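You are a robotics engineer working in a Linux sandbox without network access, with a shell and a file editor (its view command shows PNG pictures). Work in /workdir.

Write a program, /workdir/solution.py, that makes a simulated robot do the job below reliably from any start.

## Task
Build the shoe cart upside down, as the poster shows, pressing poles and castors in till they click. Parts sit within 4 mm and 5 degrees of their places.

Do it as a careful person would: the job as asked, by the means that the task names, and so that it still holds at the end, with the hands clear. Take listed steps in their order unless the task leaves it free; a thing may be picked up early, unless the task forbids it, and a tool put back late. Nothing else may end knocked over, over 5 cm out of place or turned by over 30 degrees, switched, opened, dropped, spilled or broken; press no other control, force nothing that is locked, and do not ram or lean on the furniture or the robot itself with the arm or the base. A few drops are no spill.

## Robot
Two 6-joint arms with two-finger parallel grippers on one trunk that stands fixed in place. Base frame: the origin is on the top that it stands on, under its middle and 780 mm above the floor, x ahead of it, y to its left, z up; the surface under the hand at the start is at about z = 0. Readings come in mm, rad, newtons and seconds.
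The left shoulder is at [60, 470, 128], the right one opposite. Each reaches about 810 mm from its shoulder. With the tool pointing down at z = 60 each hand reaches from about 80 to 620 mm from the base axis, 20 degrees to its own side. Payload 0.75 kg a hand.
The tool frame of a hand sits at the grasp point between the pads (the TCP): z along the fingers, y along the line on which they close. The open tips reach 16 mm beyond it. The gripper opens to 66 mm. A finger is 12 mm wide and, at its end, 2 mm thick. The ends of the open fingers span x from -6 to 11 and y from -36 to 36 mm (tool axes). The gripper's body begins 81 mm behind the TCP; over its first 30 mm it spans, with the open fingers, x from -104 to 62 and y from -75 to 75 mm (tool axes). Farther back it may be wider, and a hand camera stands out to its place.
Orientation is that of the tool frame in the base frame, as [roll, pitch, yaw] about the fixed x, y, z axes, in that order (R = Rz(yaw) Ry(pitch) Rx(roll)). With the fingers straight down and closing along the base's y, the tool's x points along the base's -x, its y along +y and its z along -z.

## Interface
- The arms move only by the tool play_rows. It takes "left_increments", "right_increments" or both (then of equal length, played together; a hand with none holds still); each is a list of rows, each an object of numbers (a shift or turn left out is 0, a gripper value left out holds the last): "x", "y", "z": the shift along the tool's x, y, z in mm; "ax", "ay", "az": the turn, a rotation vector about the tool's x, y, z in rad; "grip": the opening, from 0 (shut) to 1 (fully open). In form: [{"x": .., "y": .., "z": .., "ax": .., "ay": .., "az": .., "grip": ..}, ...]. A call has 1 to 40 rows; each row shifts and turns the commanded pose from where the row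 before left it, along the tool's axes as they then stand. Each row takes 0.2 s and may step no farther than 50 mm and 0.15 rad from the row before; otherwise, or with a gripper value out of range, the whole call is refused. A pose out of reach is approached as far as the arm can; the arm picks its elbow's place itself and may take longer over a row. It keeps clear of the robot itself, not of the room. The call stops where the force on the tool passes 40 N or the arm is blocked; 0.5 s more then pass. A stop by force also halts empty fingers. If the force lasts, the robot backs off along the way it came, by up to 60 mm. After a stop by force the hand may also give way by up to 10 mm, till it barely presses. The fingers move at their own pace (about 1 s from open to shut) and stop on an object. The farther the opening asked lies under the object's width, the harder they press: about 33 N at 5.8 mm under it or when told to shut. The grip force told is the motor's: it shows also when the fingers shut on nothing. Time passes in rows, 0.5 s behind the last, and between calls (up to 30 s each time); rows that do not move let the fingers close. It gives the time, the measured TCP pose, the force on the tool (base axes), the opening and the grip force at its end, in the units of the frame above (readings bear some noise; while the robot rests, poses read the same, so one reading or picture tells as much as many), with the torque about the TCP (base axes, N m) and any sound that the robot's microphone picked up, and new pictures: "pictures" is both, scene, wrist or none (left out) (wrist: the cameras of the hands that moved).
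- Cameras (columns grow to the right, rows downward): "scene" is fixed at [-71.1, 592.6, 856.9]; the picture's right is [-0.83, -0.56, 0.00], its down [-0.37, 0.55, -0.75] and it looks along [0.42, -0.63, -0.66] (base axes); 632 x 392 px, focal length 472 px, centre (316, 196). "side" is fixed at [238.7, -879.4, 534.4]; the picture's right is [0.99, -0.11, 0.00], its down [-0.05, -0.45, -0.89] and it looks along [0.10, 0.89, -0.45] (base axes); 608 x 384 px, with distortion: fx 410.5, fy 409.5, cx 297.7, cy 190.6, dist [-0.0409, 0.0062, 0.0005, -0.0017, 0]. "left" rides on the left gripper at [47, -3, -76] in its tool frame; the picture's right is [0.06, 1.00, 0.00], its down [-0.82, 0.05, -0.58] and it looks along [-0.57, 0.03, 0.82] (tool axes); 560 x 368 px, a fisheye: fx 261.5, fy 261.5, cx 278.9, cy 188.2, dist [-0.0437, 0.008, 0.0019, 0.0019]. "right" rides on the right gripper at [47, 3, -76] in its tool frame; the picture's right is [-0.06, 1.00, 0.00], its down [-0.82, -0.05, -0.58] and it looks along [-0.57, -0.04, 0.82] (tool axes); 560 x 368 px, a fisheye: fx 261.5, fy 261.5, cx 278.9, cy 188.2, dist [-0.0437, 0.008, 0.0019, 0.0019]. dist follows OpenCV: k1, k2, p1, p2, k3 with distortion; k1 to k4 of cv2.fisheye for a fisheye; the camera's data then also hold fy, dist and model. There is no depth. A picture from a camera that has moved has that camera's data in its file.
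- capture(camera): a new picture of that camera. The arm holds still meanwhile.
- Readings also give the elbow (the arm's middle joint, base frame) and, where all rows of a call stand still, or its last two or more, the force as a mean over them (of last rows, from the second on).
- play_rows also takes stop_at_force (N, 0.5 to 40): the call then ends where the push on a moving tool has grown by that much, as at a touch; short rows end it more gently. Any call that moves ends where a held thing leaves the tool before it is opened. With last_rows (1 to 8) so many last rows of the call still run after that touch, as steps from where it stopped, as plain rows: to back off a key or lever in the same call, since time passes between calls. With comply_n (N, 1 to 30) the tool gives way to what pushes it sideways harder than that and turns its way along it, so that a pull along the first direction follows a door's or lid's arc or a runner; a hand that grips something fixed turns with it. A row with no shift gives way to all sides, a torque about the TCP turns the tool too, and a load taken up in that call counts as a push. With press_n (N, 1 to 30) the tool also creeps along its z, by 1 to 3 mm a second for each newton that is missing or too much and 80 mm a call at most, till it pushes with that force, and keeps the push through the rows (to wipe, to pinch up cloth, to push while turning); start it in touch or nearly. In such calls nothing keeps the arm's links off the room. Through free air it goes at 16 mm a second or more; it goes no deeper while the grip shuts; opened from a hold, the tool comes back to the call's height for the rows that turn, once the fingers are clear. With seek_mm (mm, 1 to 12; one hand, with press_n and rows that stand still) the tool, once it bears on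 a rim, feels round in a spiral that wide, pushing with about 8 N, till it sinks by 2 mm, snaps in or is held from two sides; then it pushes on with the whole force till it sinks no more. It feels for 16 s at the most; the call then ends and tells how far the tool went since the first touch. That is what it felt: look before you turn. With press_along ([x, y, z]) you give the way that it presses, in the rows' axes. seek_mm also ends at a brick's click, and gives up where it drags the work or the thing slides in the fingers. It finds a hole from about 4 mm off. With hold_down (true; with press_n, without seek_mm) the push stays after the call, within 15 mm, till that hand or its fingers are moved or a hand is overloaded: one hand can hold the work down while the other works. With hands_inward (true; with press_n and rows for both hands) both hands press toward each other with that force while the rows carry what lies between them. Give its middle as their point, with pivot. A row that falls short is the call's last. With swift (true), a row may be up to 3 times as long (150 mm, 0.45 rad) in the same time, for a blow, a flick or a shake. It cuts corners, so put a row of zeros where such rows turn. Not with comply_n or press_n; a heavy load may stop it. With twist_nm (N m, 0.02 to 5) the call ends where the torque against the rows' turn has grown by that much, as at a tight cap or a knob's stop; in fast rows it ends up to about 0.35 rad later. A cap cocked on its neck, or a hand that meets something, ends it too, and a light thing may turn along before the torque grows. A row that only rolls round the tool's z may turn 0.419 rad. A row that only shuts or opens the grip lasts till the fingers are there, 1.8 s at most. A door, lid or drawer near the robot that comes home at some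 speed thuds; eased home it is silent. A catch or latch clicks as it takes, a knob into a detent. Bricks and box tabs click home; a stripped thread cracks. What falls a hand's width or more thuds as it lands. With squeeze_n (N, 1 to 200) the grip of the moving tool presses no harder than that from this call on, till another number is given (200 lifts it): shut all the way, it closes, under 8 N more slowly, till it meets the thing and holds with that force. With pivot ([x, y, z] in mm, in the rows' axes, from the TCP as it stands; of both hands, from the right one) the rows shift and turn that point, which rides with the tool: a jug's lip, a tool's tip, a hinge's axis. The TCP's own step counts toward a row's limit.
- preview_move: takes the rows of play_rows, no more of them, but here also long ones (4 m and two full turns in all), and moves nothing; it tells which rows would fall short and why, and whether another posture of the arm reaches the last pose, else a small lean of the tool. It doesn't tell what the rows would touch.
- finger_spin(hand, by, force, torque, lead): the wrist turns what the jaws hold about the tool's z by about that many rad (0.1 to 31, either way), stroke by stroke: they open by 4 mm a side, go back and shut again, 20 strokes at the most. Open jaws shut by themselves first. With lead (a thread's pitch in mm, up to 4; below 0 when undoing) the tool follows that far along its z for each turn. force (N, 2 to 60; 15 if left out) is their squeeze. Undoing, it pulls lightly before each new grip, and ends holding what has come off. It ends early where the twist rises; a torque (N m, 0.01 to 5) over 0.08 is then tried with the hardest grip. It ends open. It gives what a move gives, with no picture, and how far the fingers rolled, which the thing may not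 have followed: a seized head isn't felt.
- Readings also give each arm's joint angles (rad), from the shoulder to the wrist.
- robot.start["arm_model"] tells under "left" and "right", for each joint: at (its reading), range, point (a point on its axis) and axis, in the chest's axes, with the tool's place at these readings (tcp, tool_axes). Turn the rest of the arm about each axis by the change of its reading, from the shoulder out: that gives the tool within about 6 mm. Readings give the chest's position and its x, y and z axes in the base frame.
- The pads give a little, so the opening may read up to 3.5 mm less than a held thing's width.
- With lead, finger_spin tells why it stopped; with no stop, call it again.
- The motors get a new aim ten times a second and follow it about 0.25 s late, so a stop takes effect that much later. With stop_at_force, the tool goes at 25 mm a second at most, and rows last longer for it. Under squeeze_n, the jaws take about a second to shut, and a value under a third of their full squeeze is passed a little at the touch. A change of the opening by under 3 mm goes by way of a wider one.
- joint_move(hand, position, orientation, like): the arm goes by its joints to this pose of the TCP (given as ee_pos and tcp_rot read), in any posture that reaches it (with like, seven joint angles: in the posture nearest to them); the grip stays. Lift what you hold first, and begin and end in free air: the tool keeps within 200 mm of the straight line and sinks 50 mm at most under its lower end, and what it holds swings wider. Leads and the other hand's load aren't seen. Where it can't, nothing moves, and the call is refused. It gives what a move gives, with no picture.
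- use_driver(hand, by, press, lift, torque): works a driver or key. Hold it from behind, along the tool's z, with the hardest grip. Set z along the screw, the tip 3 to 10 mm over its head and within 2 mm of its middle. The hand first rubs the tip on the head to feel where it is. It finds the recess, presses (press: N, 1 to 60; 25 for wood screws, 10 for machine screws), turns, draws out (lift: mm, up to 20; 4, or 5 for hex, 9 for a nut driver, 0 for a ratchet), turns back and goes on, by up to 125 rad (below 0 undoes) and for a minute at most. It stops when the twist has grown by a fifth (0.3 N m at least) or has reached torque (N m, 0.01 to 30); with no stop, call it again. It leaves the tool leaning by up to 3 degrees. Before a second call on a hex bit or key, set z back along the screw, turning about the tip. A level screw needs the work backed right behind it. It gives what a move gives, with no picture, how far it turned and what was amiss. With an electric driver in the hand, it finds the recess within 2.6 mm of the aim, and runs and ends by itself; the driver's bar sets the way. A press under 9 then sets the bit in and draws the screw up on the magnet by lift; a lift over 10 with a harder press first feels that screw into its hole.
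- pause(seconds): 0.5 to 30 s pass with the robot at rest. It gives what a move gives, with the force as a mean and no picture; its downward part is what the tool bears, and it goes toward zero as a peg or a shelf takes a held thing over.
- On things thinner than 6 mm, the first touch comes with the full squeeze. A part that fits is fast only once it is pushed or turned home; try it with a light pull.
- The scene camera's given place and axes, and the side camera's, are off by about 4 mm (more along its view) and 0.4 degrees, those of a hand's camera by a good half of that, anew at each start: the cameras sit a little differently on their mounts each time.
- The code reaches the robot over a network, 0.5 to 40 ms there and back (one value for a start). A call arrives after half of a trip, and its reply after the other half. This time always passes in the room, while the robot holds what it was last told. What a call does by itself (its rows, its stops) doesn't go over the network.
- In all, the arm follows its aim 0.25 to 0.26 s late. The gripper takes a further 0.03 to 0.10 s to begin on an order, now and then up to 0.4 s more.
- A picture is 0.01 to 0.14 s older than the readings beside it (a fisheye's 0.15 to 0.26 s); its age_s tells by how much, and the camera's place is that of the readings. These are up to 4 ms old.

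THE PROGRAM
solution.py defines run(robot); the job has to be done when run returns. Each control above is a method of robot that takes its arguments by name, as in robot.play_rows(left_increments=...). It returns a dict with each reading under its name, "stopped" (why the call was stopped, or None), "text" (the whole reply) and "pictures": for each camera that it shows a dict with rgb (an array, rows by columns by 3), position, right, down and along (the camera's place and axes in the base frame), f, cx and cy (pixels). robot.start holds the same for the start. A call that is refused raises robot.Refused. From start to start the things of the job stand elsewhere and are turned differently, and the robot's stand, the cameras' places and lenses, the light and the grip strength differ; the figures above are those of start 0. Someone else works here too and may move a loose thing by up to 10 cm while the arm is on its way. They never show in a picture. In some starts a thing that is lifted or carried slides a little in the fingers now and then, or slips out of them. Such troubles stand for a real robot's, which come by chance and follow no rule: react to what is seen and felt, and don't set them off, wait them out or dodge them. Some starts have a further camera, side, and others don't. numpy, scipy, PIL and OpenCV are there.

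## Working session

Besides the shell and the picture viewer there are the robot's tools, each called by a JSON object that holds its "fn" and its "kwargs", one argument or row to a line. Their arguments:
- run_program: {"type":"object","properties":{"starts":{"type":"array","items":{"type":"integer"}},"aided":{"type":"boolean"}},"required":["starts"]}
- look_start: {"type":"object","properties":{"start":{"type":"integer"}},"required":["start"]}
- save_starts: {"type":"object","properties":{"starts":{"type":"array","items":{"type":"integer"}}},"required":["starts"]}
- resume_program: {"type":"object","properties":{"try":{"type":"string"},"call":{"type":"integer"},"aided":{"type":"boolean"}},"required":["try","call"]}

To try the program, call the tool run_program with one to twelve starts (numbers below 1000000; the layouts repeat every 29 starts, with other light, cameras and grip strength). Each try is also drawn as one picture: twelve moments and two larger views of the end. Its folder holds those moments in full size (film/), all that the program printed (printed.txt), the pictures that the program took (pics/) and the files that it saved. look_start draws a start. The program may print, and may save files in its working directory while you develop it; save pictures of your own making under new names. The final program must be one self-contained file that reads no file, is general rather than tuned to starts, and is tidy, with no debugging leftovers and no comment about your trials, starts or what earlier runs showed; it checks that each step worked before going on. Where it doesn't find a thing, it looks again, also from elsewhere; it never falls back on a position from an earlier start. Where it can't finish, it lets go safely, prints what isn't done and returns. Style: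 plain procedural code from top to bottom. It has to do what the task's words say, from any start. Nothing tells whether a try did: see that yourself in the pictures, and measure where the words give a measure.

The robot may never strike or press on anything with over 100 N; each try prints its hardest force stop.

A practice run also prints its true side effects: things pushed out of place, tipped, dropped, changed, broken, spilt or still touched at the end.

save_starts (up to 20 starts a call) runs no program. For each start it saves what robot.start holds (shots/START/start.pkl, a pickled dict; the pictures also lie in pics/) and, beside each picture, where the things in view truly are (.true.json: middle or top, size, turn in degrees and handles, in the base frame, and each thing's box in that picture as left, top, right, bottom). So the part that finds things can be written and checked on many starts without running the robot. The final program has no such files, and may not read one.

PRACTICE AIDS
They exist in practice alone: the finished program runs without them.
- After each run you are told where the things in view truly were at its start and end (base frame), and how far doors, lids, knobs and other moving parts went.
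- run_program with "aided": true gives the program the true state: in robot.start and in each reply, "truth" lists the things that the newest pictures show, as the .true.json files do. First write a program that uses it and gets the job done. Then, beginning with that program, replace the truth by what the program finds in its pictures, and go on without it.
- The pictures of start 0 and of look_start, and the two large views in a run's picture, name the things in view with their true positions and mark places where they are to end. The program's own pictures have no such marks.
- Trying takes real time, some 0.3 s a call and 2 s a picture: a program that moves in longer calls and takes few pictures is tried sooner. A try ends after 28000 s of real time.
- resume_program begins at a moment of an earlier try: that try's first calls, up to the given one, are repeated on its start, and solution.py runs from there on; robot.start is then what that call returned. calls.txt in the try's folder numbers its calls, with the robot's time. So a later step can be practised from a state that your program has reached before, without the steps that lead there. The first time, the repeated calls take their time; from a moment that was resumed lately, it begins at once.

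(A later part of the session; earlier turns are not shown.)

```bash
cd /workdir && ls && wc -l src/*.py && cat src/84_fit.py
```

```text
__pycache__
base.py
build.py
cal0.pkl
cal6.pkl
castors.pkl
close.pkl
core.py
data.py
dev.py
dry
dry.py
dryall.sh
e.py
e1.py
e2.py
e3.py
e4.py
e5.py
e6.py
e7.py
e8.py
e9.py
ed.py
exp.py
hooks.py
job.py
layouts.pkl
layouts2.pkl
mont.py
mot.py
o5.txt
o6.txt
obs.pkl
off.py
pics
rep.py
runs
see.py
shots
sim.py
slides.pkl
solution.py
src
src_bak1
src_bak2
src_bak3
src_bak4
src_bak5
start0
survey.pkl
t1.py
t10.py
t11.py
t12.py
t13.py
t14.py
t15.py
t15b.py
t16.py
t17.py
t18.py
t19.py
t2.py
t20.py
t21.py
t22.py
t23.py
t24.py
t25.py
t26.py
t27.py
t28.py
t29.py
t3.py
t30.py
t31.py
t32.py
t33.py
t34.py
t35.py
t4.py
t40.py
t41.py
t42.py
t43.py
t5.py
t50.py
t51.py
t52.py
t53.py
t54.py
t55.py
t56.py
t57.py
t58.py
t6.py
t60.py
t61.py
t62.py
t63.py
t64.py
t65.py
t7.py
t70.py
t71.py
t72.py
t73.py
t74.py
t75.py
t76.py
t77.py
t8.py
t80.py
t81.py
t82.py
t83.py
t84.py
t85.py
t86.py
t87.py
t88.py
t89.py
t9.py
t90.py
t91.py
t92.py
t93.py
t94.py
t95.py
t96.py
tab.py
v
vis.py
   112 src/10_geometry.py
   159 src/20_shapes.py
   106 src/30_arm.py
   161 src/40_paths.py
   150 src/50_motion.py
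   317 src/60_vision.py
   225 src/70_find.py
   111 src/75_calibrate.py
   124 src/78_survey.py
   175 src/80_grips.py
   216 src/82_pick.py
   255 src/84_fit.py
   216 src/86_shelf.py
   150 src/95_job.py
  2477 total
# ---------------------------------------------------------------- fitting a part to the cart

CLICKING = ("pole", "castor")
PUSH = {"pole": 14, "blue shelf": 8, "sleeve": 6, "castor": 14}  # N, the most that is used
LOWEST = {"pole": -16, "blue shelf": 1, "sleeve": 1, "castor": -7}  # how far it is led, over its seat
HOVER = 8  # how far over the rim a part is lined up


def cart_about(pivot, slack, turn):
    return thing([S.white] + [p for p in S.parts if p.on == "cart"], pivot, np.repeat([slack, turn], 3))


def narrowed(view, point, radius):
    """The view with no more than what lies round the point."""
    local = apply(inv(view.pose), [point])[0]
    rows, columns = np.indices(view.usable.shape)
    x, y = project(view.lens, local)
    near = np.hypot(columns - x, rows - y) < radius * view.lens["f"] / norm(local)
    return Record(**{**vars(view), "usable": view.usable * near, "spread": view.spread / 4})


def places_in(view, item, point, radius):
    """The likeliest shifts of a thing across a view, judged round its point, each with its merit."""
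    axes = np.linalg.svd([point - view.pose[:3, 3]])[2][1:]
    shifts, result = grid(*[steps(-24, 24, 1.2)] * 2) @ axes, []
    doubts = (norm(shifts, axis=1) / 70) ** 2
    merits = agreement([narrowed(view, point, radius)], item, at(shifts), 1.2) - doubts
    for _ in range(4):
        k = merits.argmax()
        merits[norm(shifts - shifts[k], axis=1) < 4] = -np.inf
        found = judged([narrowed(view, point + shifts[k], radius)],
                       with_pose(item, at(shifts[k]) @ item.pose), (3, 2, 2))
        result.append((found.poses[0, :3, 3] - point, found.merit - doubts[k]))
    return result


def offset_between(views, ends, rims):
    """Where an end lies from a rim, given where each view shows them; and how far the views disagree."""
    rays = unit(ends - column(views, "pose")[:, :3, 3])
    across = np.eye(3) - rays[:, None] * rays[..., None]
    seen = np.einsum("nij,nj->ni", across, ends - rims)
    offset = np.linalg.solve(across.sum(0) + 1e-6 * np.eye(3), seen.sum(0))
    return offset, norm(across @ offset - seen)


def sight(part, corner, own, side):
    """Measure a held part, and give its seat in the same arm's frame.

    Its own hand's view and one from the side each tell how the part's end and the seat's rim
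    lie to each other across that view, which no error of the camera's place spoils.
    """
    hand, views = part.on, [held_still(own), held_still(side)]
    check_hold(hand)
    part.pose = inv(tool(hand)) @ search(views[:1], in_fingers(part)).places[0]
    seat = seat_of(part.kind, corner)
    end, rim = place_of(part)[:3, 3], (seat @ shift(z=ENTRY[part.kind]))[:3, 3]
    held, cart = thing([part], place_of(part), np.repeat([2, .01], 3)), cart_about(at(rim), 2, .005)
    choices = []
    for picks in product(places_in(views[1], held, end, 60), *[places_in(v, cart, rim, 32) for v in views]):
        shifts = np.array([np.zeros(3)] + [move for move, _ in picks]).reshape(2, 2, 3)
        offset, doubt = offset_between(views, end + shifts[0], rim + shifts[1])
        choices.append((sum(merit for _, merit in picks) - (doubt / 8) ** 2, shifts[0, 1], offset))
    _, side_error, offset = max(choices, key=lambda choice: choice[0])
    side, cart = with_pose(side, at(-side_error) @ side.pose), with_pose(cart, at(end - offset))
    views[1] = held_still(side)
    fits = [fit([narrowed(view, end - offset / 2, 22 + norm(offset) / 2)], [held, cart], (3, 2, 2))
            for view in views]
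    offset, doubt = offset_between(views, *column(fits, "poses")[..., :3, 3].transpose(1, 0, 2))
    if column(fits, "scores").mean(0).min() < .25 or doubt > 4:
        S.last_seen["white shelf"] = middle_of(S.white)
        raise Trouble(f"the {part.kind} or its seat is not seen")
    part.pose = inv(tool(hand)) @ fit([views[0], side], [in_fingers(part, .7, OTHER[hand])], (4, 3, 2, 2)).places[0]
    return at(place_of(part)[:3, 3] - offset - rim) @ seat


def home_for(part, seat):
    """The tool pose at which the held part would sit on the seat, turned as little as may be."""
    R = inv(seat) @ place_of(part)
    spin = np.arctan2(R[1, 0] - R[0, 1], R[0, 0] + R[1, 1])
    return seat @ rz(np.pi * round(spin / np.pi) if part is S.blue else spin) @ inv(part.pose)


def height_over(seat, part):
    return (inv(seat) @ place_of(part))[2, 3]


def off_middle(seat, part):
    return norm((inv(seat) @ place_of(part))[:2, 3])


def poise(part, seat):
    """Bring the part just over its seat's rim. Gives the ways in which the joints are to go on."""
    ends = np.c_[SOCKETS, np.zeros(4)] if part is S.blue else [(0, 0, 0)]
    hover = raised(home_for(part, seat), ENTRY[part.kind] + HOVER)
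    return settle(part.on, hover, -seat[:3, 2], apply(part.pose, ends), *((1.5, 9) if part is S.blue else (.9,)))


def push_toward(hand, T, way, force):
    """Command the tool to T, and so far beyond that it pushes with the force if it is held there."""
    q = reach(hand, T)
    drive(hand, [q + lead(hand, q, way) + S.trim[hand] + bend_under(hand, q, force)] * 2, 4)


def press(part, seat, way):
    """Lead the part down onto its seat, pushing harder as it is held up, though only lightly
    while it is still on the rim. Gives how far it has stayed over the seat."""
    hand, entry, clicks, down = part.on, ENTRY[part.kind], S.clicks, -seat[:3, 2]
    give = down @ jacobian(hand, S.q[hand]).T @ bend_under(hand, S.q[hand], down)  # mm / N
    home, push, height, aside = inv(seat) @ home_for(part, seat), 0, height_over(seat, part), np.zeros(2)
    for _ in range(30):
        inside = height < entry - 4
        step = np.clip(5 * give, 2.5, 9 if inside and height > 7 else 4)
        push_toward(hand, seat @ shift(*aside, min(height, entry + 1) - step) @ home, way, push * down)
        last, height = height, height_over(seat, part)
        push += 4 * (last - height < 1 or push > 8)
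        limit = PUSH[part.kind] if inside else min(PUSH[part.kind], 8)
        if S.clicks > clicks or push > limit or height < LOWEST[part.kind]:
            break
        if part.kind == "castor":  # it only clicks when it is in the middle of the sleeve's bore
            aside = np.clip(aside - .5 * (inv(seat) @ place_of(part))[:2, 3], -3, 3)
    if S.clicks > clicks:  # the slightest pull would undo the click
        push_toward(hand, raised(tool(hand), -.5), way, 0 * down)
    else:
        relax(hand)
    return height


def line_up(part, measure, aside):
    """Poise the part over its seat, or so far aside of it, by repeated measures. Gives the seat and
    the joints' ways. The first measure tells the height best, as part and rim still show apart."""
    heights = []
    for k in range(4):
        seat = measure()
        heights.append(seat[2, 3])
        seat[2, 3] = np.clip(seat[2, 3], heights[0] - 3, heights[0] + 3)
        off = off_middle(seat, part)
        way = poise(part, seat @ shift(*aside))
        if k and off < 4.5:
            break
    if off_middle(seat, part) > 8:
        take_up(part.on)
        raise Trouble(f"the {part.kind} cannot be lined up")
    return seat, way


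def seat_part(part, seat, way, is_home):
    """Press the part home and open the fingers; gives whether it has stayed there. A castor that
    is in its sleeve but not fast is taken anew, which frees it of strain, and pressed again."""
    hand = part.on
    for _ in range(3):
        try:
            height = press(part, seat, way)
        except Trouble as trouble:
            print(trouble)
            height = height_over(seat, part)
        home = is_home(height)
        if not (home or (part.kind == "castor" and -3 < height < 5)):
            return False
        set_fingers(hand, part.grip.width + SPARE)
        if part.kind not in CLICKING or is_home(height):
            return True
        shut(hand)
    return False


def bring_home(part, measure, is_home):
    """Line the part up and press it home, as often as it takes. Gives the seat."""
    hand, entry = part.on, ENTRY[part.kind]
    for aside in ((0, 0), (0, 0), (1.2, 0), (-.8, 1), (-.8, -1), (0, 0)):
        seat, way = line_up(part, measure, aside)
        if seat_part(part, seat @ shift(*aside), way, is_home):
            return seat
        check_hold(hand)
        if part.kind == "castor":  # it may yet click as it is lifted, and then take the sleeve along
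            glide(hand, raised(tool(hand), 7), 6)
            if is_home(0) and seat_part(part, seat, way, is_home):
                return seat
        glide(hand, raised(tool(hand), entry + HOVER + 6 - height_over(seat, part)), 6)
    raise Trouble(f"the {part.kind} does not go home")


def leave(part, pose):
    """Take the opened fingers off a part that now has that pose in the cart."""
    hand = part.on
    part.on, part.pose, S.held[hand] = "cart", pose, None
    withdraw(hand)


def swept(part, home):
    """The bodies that an arm and its part will pass through on the way home and back."""
    postures = reach(part.on, np.array([home, backed(home, 45), raised(home, ENTRY[part.kind])]))
    return [b for q in postures for b in arm_bodies(part.on, q)] + [(SHAPES[part.kind], home @ part.pose)]


def follow_cart(corner, seat):
    """Move the cart's model part of the way to where that corner has been found."""
    arm, error = np.r_[SOCKETS[corner], 0], (inv(S.white.pose) @ seat)[:2, 3] - SOCKETS[corner]
    turned = np.cross(arm, np.r_[error, 0])[2] / (arm @ arm)
    S.white.pose = S.white.pose @ shift(*.3 * error) @ rz(.25 * turned)


def is_seen(part, view):
    """Whether the view shows the part where it is taken to be."""
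    view = registered(view, cart_about(at(middle_of(part)), 7, .01))[0]
    return judged([held_still(view)], loose(part, place_of(part), 1.5, .02), (3, 2, 2)).merit > .4


def insert(part, corner):
    """Fit the held part at its corner while the other hand watches, and let go of it."""
    hand, kind, watcher, clicks = part.on, part.kind, OTHER[part.on], S.clicks
    turned = FITTING[kind][fitting_costs(hand, kind, [present_grip(part)], corner).argmin()]
    home = seat_of(kind, corner) @ turned @ inv(part.pose)
    if turned[2, 2] < 0:
        part.pose = part.pose @ END_OVER_END
    rest(watcher)
    travel(hand, reach(hand, raised(home, ENTRY[kind] + 28)))
    point, eye = (seat_of(kind, corner) @ shift(z=ENTRY[kind] + 8))[:3, 3], (tool(hand) @ S.mount[hand])[:3, 3]
    views = (look_at(watcher, point, distance, (8, 55), [eye], avoid=swept(part, home)) for distance in (130, 200, 300))
    fresh = [next((view for view in views if view), None)]
    if not fresh[0]:
        raise Trouble(f"the {kind}'s seat cannot be watched")

    def measure():
        return sight(part, corner, *(take(hand) + [fresh.pop()] if fresh else take(hand, watcher)))

    def is_home(height):
        return S.clicks > clicks if kind in CLICKING else height < 7

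    try:
        seat = bring_home(part, measure, is_home)
    except Trouble:
        for sleeve in of_kind("sleeve", "cart"):
            if sleeve.corner == corner and not is_seen(sleeve, take(watcher)[0]):
                lose(sleeve)
        raise
    part.corner = corner
    leave(part, shift(*SOCKETS[corner], SEAT[kind]) @ inv(seat) @ home_for(part, seat) @ part.pose)
    follow_cart(corner, seat)
    if kind not in CLICKING and not is_seen(part, take(watcher)[0]):
        lose(part)
        raise Trouble(f"the {kind} has not stayed on its pole")


def deliver(part, corner, onward, new_grip):
    """Hand the part over, once at least for a new grip, till a hand can fit it; then fit it."""
    for k in range(5):
        held = present_grip(part)
        passing = taking_costs(part.kind, held) + onward[OTHER[part.on]][:, None]
        fitting = fitting_costs(part.on, part.kind, [held], corner).min()
        if fitting + HOPELESS * (new_grip and k == 0) < passing.min():
            return insert(part, corner)
        hand_over(part, passing + (part.misses - 1) * S.random.random(passing.shape))
    raise Trouble(f"found no grip to fit the {part.kind} with")
```

```bash
cd /workdir && cat src/50_motion.py && cat hooks.py && cat solution.py
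```

```text
# ---------------------------------------------------------------- moving the arms

ASTRAY = 12  # an arm that ends farther from its goal is not just held back by friction


def read_joints(hand):
    return np.delete(np.array(S.reply[hand + "_joint angles"], float), 2)


def opening(hand):
    return S.reply[hand + "_finger_gap"]


def call(control, **arguments):
    """Use a control of the robot, and keep track of the joints within their backlash."""
    try:
        reply = getattr(S.robot, control)(**arguments)
    except S.robot.Refused as refusal:
        raise Trouble(f"{control} was refused: {refusal}")
    S.reply = {**S.reply, **reply}
    heard = " ".join(line for line in reply["text"].splitlines() if line.startswith("heard"))
    S.clicks += heard.count("snap") + heard.count("click") - heard.count("pop")
    for hand in OTHER:
        q = read_joints(hand)
        S.q[hand] = np.clip(S.q[hand], q - BACKLASH, q + BACKLASH)
    return reply


def take_up(hand):
    """Command the joints to where they are, so that the commanded posture is known."""
    q = read_joints(hand)
    S.command[hand], S.trim[hand] = q + lead(hand, q, 0), np.zeros(6)
    T = read_pose(hand, S.command[hand])
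    call("joint_move", hand=hand, position=T[:3, 3].tolist(),
         orientation=Rotation.from_matrix(T[:3, :3]).as_euler("xyz").tolist(),
         like=np.insert(S.command[hand], 2, 0).tolist())


def play(hand, rows):
    """Play rows. After a stop the commanded posture is not known, so it is set anew."""
    for first in range(0, len(rows), 40):
        reply = call("play_rows", **{hand + "_increments": rows[first:first + 40]})
        if reply["stopped"]:
            take_up(hand)
            raise Trouble(f"the {hand} arm stopped: {reply['stopped']}")


def drive(hand, commands, pace):
    """Lead the command through the given postures, by about pace mm a row."""
    way = [S.command[hand]]
    for q in commands:
        probe = read_pose(hand, np.linspace(way[-1], q, 9))
        moves = 8 * untwist(inv(probe[:-1]) @ probe[1:])
        count = max(norm(moves[:, :3], axis=1).max() / pace, np.abs(q - way[-1]).max() / .16,
                    norm(moves[:, 3:], axis=1).max() / min(.13, pace / 200))
        way += list(np.linspace(way[-1], q, int(count) + 2)[1:])
    poses = read_pose(hand, np.array(way))
    play(hand, [dict(zip(("x", "y", "z", "ax", "ay", "az"), row))
                for row in untwist(inv(poses[:-1]) @ poses[1:]).tolist()])
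    S.command[hand] = way[-1]


def follow(hand, path, pace):
    """Take the joints through the postures, leading them by what weight and friction take."""
    way = np.vstack([S.q[hand], path])
    signs = np.clip(np.diff(way, axis=0) / .002, -1, 1)
    drive(hand, [q + lead(hand, q, sign) + S.trim[hand] for q, sign in zip(path, signs)], pace)
    last_run = np.zeros(6)
    for q in way:
        last_run = np.where(np.abs(way[-1] - q) > .012, np.sign(way[-1] - q), last_run)
    turned = (last_run != 0) & (last_run * (way[-1] - way[0]) < .012)
    S.q[hand] = np.where(turned, read_joints(hand) - last_run * BACKLASH, S.q[hand])


def within_limits(q):
    """Whether the joints can go there at a pinch."""
    return np.all((q > LOW - .09) & (q < HIGH + .07))


def reach(hand, T):
    q = posture(hand, T)[0]
    if not within_limits(q):
        raise Trouble(f"out of the {hand} arm's reach")
    return q


def travel(hand, goal):
    """Go to a posture, round all that is in the way. Where the arm ends off it, the robot has not
    taken the rows as they were given, so the command is set anew."""
    for again in (False, True):
        if sweep(S.q[hand], goal) < (ASTRAY if again else 8):
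            return
        if again:
            take_up(hand)
        path = route(hand, goal, S.margin) or route(hand, goal, S.margin / 2)
        if not path:
            raise Trouble(f"no way for the {hand} arm")
        S.trim[hand] = np.zeros(6)
        follow(hand, path, 30 if S.held[hand] else 42)


def straight_way(start, poses, pace):
    """Poses about pace apart on the straight ways from the start through the given ones."""
    way = [start]
    for T in np.reshape(poses, (-1, 4, 4)):
        count = int(norm(untwist(inv(way[-1]) @ T) * [1, 1, 1, 150, 150, 150]) / pace) + 1
        way += list(between(way[-1], T, np.arange(1, count + 1) / count))
    return np.array(way[1:])


def glide(hand, poses, pace):
    """Go straight to a tool pose, or through several."""
    way = reach(hand, straight_way(tool(hand), poses, pace))
    if np.abs(np.diff(np.vstack([S.q[hand], way]), axis=0)).max() > 1:
        raise Trouble(f"the {hand} wrist cannot turn that way")
    follow(hand, way, 1.5 * pace)


def settle(hand, T, onward, points, tolerance, pace=15):
    """Bring points that ride on the tool just to where they are with the tool at T. As the joints
    stick, all take a short run in the way in which they are to go on. Gives these ways."""
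    q, beyond = reach(hand, np.array([T, at(4 * onward) @ T]))
    way, across = np.where(beyond > q, 1, -1), np.eye(3) - .7 * np.outer(onward, onward)
    runs = ((2 * q - beyond - way * 1.5 / JOINT_SCALE, -way), (q, way))
    for k in range(4):
        back, there = (goal + lead(hand, q, sign) + S.trim[hand] for goal, sign in runs)
        drive(hand, [back] * 2 + [there] * 4, pace)
        S.q[hand] = read_joints(hand) - way * BACKLASH
        misses = (apply(tool(hand), points) - apply(T, points)) @ across
        if norm(misses, axis=1).max() < tolerance * (1 + k / 4):
            break
        S.trim[hand] = np.clip(S.trim[hand] + .85 * (q - S.q[hand]), -.03, .03)
    return way


def relax(hand):
    """Command the arm to where it is, so that it neither pushes nor pulls."""
    drive(hand, [S.q[hand] + lead(hand, S.q[hand], 0) + S.trim[hand]], 8)


def set_fingers(hand, gap):
    play(hand, [{"grip": float(np.clip(gap / 66, 0, 1))}])


def rest(hand):
    travel(hand, REST)
    if not S.held[hand] and opening(hand) < 60:
        set_fingers(hand, 66)


"""dev only: wraps job.py's functions with logging, keeps views, checkpoints"""
import os;os.environ['OMP_NUM_THREADS']='1'
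import re,sys,faulthandler,pickle,time,traceback,functools
sys.path.insert(0,'/workdir')
import build,job
from job import *
np.set_printoptions(suppress=True,linewidth=200,precision=2)
H=Record(calls=0,t0=time.time(),views=0,truth={},depth=0,lines={})
def log(*a): print('[%d %ds]'%(H.calls,time.time()-H.t0)+' '*H.depth,*[np.round(x,1) if isinstance(x,np.ndarray) else round(x,2) if isinstance(x,float) else x for x in a])
def wrap(name,after=None,before=None):
    f=getattr(job,name)
    @functools.wraps(f)
    def g(*a,**k):
        if before: before(*a,**k)
        r=f(*a,**k)
        if after: after(r,*a,**k)
        return r
    setattr(job,name,g)
def on_call(r,control,**k):
    H.calls+=1
    for t in r.get('truth') or []: H.truth[(t['name'],tuple(t['centre']))]=t
    H.last_truth=r.get('truth') or getattr(H,'last_truth',None)
    if 'heard' in r['text']: log('HEARD',[l for l in r['text'].split('\n') if 'heard' in l])
    if r.get('stopped'): log('STOPPED',r['stopped'])
    for l in r['text'].split('\n'):
        key=re.sub(r'[-\d., \[\]]+','',l)[:60];H.lines[key]=H.lines.get(key,0)+1
        if H.lines[key]<=(1 if re.match(r'\w+( \w+)?: [-\d\[]',l) or 'png' in l else 4) and 'heard' not in l: log('TEXT',l[:400])
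SHAPE_NAMES={}
def slim(v):
    return dict(camera=v.camera,lens=v.lens,pose=v.pose,q=dict(S.q),gaps={h:opening(h) for h in OTHER},errors=dict(S.errors),mount=dict(S.mount),white=dict(S.white_tint),
                parts=[(p.kind,p.on,place_of(p)) for p in S.parts],truth=getattr(H,'last_truth',None),call=H.calls)
def on_view(v,*a,**k):
    v.n=H.views=H.views+1;os.makedirs('views',exist_ok=True);pickle.dump(slim(v),open('views/%03d.pkl'%v.n,'wb'))
def checkpoint(name=None):
    d={k:v for k,v in vars(S).items() if k not in('robot',)};d['reply']={k:v for k,v in S.reply.items() if k not in('pictures',)}
    name='state_%d.pkl'%H.calls;pickle.dump((d,H.calls,H.views),open(name,'wb'));log('CHECKPOINT',name)
def restore(robot,path):
    d,H.calls,H.views=pickle.load(open('/workdir/runs/'+path,'rb'));vars(S).update(d);S.robot=robot;S.reply={**S.reply,**robot.start}
def start(limit=900):
    faulthandler.dump_traceback_later(limit,exit=True,file=open('watchdog.txt','w'));sys.stdout=open('out.txt','w',buffering=1)
    wrap('call',on_call);wrap('make_view',on_view)
def truths(name): return [t for t in H.truth.values() if t['name']==name]
def guarded(f):
    try: f()
    except Exception: traceback.print_exc(file=sys.stdout);print('FAILED',file=sys.stderr)
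    log('end')
def nm(p): return p.kind+'@'+str(middle_of(p).round())
def err(A,B): return untwist(inv(A)@B)*[1,1,1,57.3,57.3,57.3]
def trace(name,desc=None,res=None):
    f=getattr(job,name)
    @functools.wraps(f)
    def g(*a,**k):
        if desc: log('>',name,*desc(*a,**k))
        H.depth+=1
        try: r=f(*a,**k)
        except Trouble as e: H.depth-=1;log('!',name,e);raise
        H.depth-=1
        if res: log('<',name,*res(r,*a,**k))
        return r
    setattr(job,name,g)
def gd(g): return 'w%d %s z%s'%(g.width,(g.pose@shift(x=3))[:3,3].round(),g.pose[:3,2].round(1))
def truth_of(kind,pose):
    """the true thing nearest to a pose, from the newest pictures"""
    name={'pole':'cart pole','sleeve':'castor sleeve','castor':'castor','blue shelf':'blue cart shelf','white shelf':'white cart shelf'}[kind]
    m=(pose@(shift(11.7,0,22) if kind=='castor' else shift(z=MIDDLE[kind])))[:3,3];T=[t for t in getattr(H,'last_truth',None) or [] if t['name']==name]
    if not T: return ()
    t=min(T,key=lambda t:norm(m-t['centre']));return ('| true',t['centre'],'y%d t%d'%(t['yaw'],t['tilt']),'mine',m)
def traces(full=True):
    last={}
    wrap('search',lambda r,*a,**k:last.update(search=r));wrap('fit',lambda r,*a,**k:last.update(prev=last.get('fit'),fit=r))
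    wrap('offset_between',lambda r,*a,**k:last.update(ob=r));wrap('judged',lambda r,*a,**k:last.update(judged=r))
    trace('pick',lambda p,h,g,aim:(nm(p),'tilt %d'%(tilt_of(p.pose)/DEG),h,gd(g),'cost',float(g.cost),'wider',float(aim.width-g.width)),lambda r,p,h,g,aim:('gap',opening(h)))
    trace('hand_over',lambda p,c:(p.kind,p.on,float(c.min())))
    trace('insert',lambda p,c:(p.kind,p.on,c,gd(present_grip(p))),lambda r,p,c:('white',S.white.pose[:3,3],float(heading(S.white.pose)/DEG),*truth_of('white shelf',S.white.pose)))
    trace('put_down',lambda p:(p.kind,),lambda r,p:(middle_of(p),p.pose[2,:3]))
    for n in ('find_shelves','calibrate','uncover_white','fit_blue_shelf','lower_shelf','set_shelf_down'): trace(n,lambda:(),lambda r:('white',S.white.pose[:3,3],float(heading(S.white.pose)/DEG),'blue',place_of(S.blue)[:3,3],*truth_of('blue shelf',place_of(S.blue))))
    trace('move_by_rim',lambda t,a:(float(a/DEG),),lambda r,*a:());trace('take_shelf',lambda g,gap:(gap,),lambda r,*a:('gap',opening('left'),*truth_of('blue shelf',place_of(S.blue))));trace('find_again',lambda s:(s.kind,),lambda r,s:(s.pose[:3,3],))
    trace('plan_turning',None,lambda r:(r[0].pose[:3,3],np.array(r[1])[:,:3,3].round().tolist()))
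    trace('fit_next',lambda k:(k,open_corners(k)),lambda r,*a:(checkpoint() if full else '',))
    trace('survey',lambda *a:a,lambda r,*a:('v%d'%H.views,[nm(p) for p in S.parts]))
    wrap('press',before=lambda p,s,*a:last.update(pressing=(p,s),steps=[]))
    wrap('drive',lambda r,*a:last.get('pressing') and last['steps'].append('%.1f/%.0f'%(height_over(*last['pressing'][::-1]),S.reply[{'left':'left','right':'right'}.get(last['pressing'][0].on,'left')+'_wrist_force'][2])))
    trace('press',None,lambda r,p,s,*a:(last.pop('pressing') and 'height',float(r),(inv(s)@place_of(p))[:2,3],'F',np.array(S.reply[p.on+'_wrist_force']),' '.join(last['steps'])))
    trace('poise',None,lambda r,p,s:('off',(inv(s)@place_of(p))[:3,3]-[0,0,ENTRY[p.kind]],'tilt',(inv(s)@place_of(p))[:2,2]*57.3))
    wrap('take_up',before=lambda h:log('TAKE_UP',h,(read_joints(h)-S.command.get(h,0))*100,read_joints(h).round(2).tolist()))
    wrap('travel',lambda r,h,g:sweep(S.q[h],g)>7 and log('RESIDUAL',h,float(sweep(S.q[h],g))))
    if not full: return
    trace('look_in_hand',None,lambda r,p:('v%d'%H.views,float(last['search'].scores[0]),err(p.grip.pose,inv(p.pose)),'gap',opening(p.on)))
    trace('sight',None,lambda r,p,c,*w:('v%d'%H.views,'off',(inv(r)@place_of(p))[:3,3]-[0,0,ENTRY[p.kind]],'tilt',(inv(r)@place_of(p))[:2,2]*57.3,'local',err(seat_of(p.kind,c),r)[:3],'doubt',float(last['ob'][1]),'sc',last['prev'].scores.round(2).tolist(),*truth_of(p.kind,place_of(p))))
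    trace('shelf_in_cart',None,lambda r,v:('v%d'%H.views,err(shift(z=268)@rz(np.pi),r),last['search'].scores.round(2).tolist(),*truth_of('blue shelf',S.white.pose@r)))
    trace('is_seen',None,lambda r,p,v:('v%d'%H.views,r,float(last['judged'].merit),*truth_of(p.kind,place_of(p))))
    trace('grasp',None,lambda r,h,p,g:(h,opening(h),*truth_of(p.kind,place_of(p))))
    trace('inspect',lambda p:(p.kind,(p.pose@DRUMS[p.kind][1])[:3,3]),lambda r,p:('v%d'%H.views,None) if not r else ('v%d'%H.views,r.places[0][:3,3],float(r.merit),float(r.lead)))
    f=job.approach
    def approach(hand,grip,locate):
        def loc():
            P=locate();log('locate v%d'%H.views,float(last['search'].scores[0]),float(last['fit'].scores[0]),err(tool(hand),P@grip.pose));last['goal']=P@grip.pose;return P
        r=f(hand,grip,loc);log('arrived',err(last['goal'],tool(hand)));return r
    job.approach=approach
    wrap('close_in',lambda r,h,goal,*a:log('closed in',err(goal,tool(h))))
def few_attempts(n):
    f=job.persist;job.persist=lambda attempts,*a:f(min(attempts,n),*a)
def castor_logs():
    import resource
    pt=job.push_toward
    def push(hand,T,way,force):
        pt(hand,T,way,force);p=S.held[hand]
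        if p.kind=='castor':
            P=place_of(p);log('   step push %.0f'%norm(force),'gap',opening(hand),'F',np.array(S.reply[hand+'_wrist_force']),*truth_of('castor',P),*truth_of('sleeve',P@shift(z=-19))[:3])
    job.push_toward=push
    pr=job.press;n={}
    def press(p,s,way):
        c=S.clicks;h=pr(p,s,way)
        if p.kind=='castor' and S.clicks==c and h<4:
            k=tuple(open_corners('castor'));n[k]=n.get(k,0)+1;log('NOCLICK',n[k])
        return h
    job.press=press
    wrap('shut',lambda r,h:log('shut',h,opening(h)))
    wrap('leave',lambda r,*a:log('rss',resource.getrusage(0).ru_maxrss//1000))
import sys;sys.path.insert(0,'/workdir')
from hooks import *
def run(robot):
    start(2900);traces();castor_logs();guarded(lambda:job.run(robot))
```

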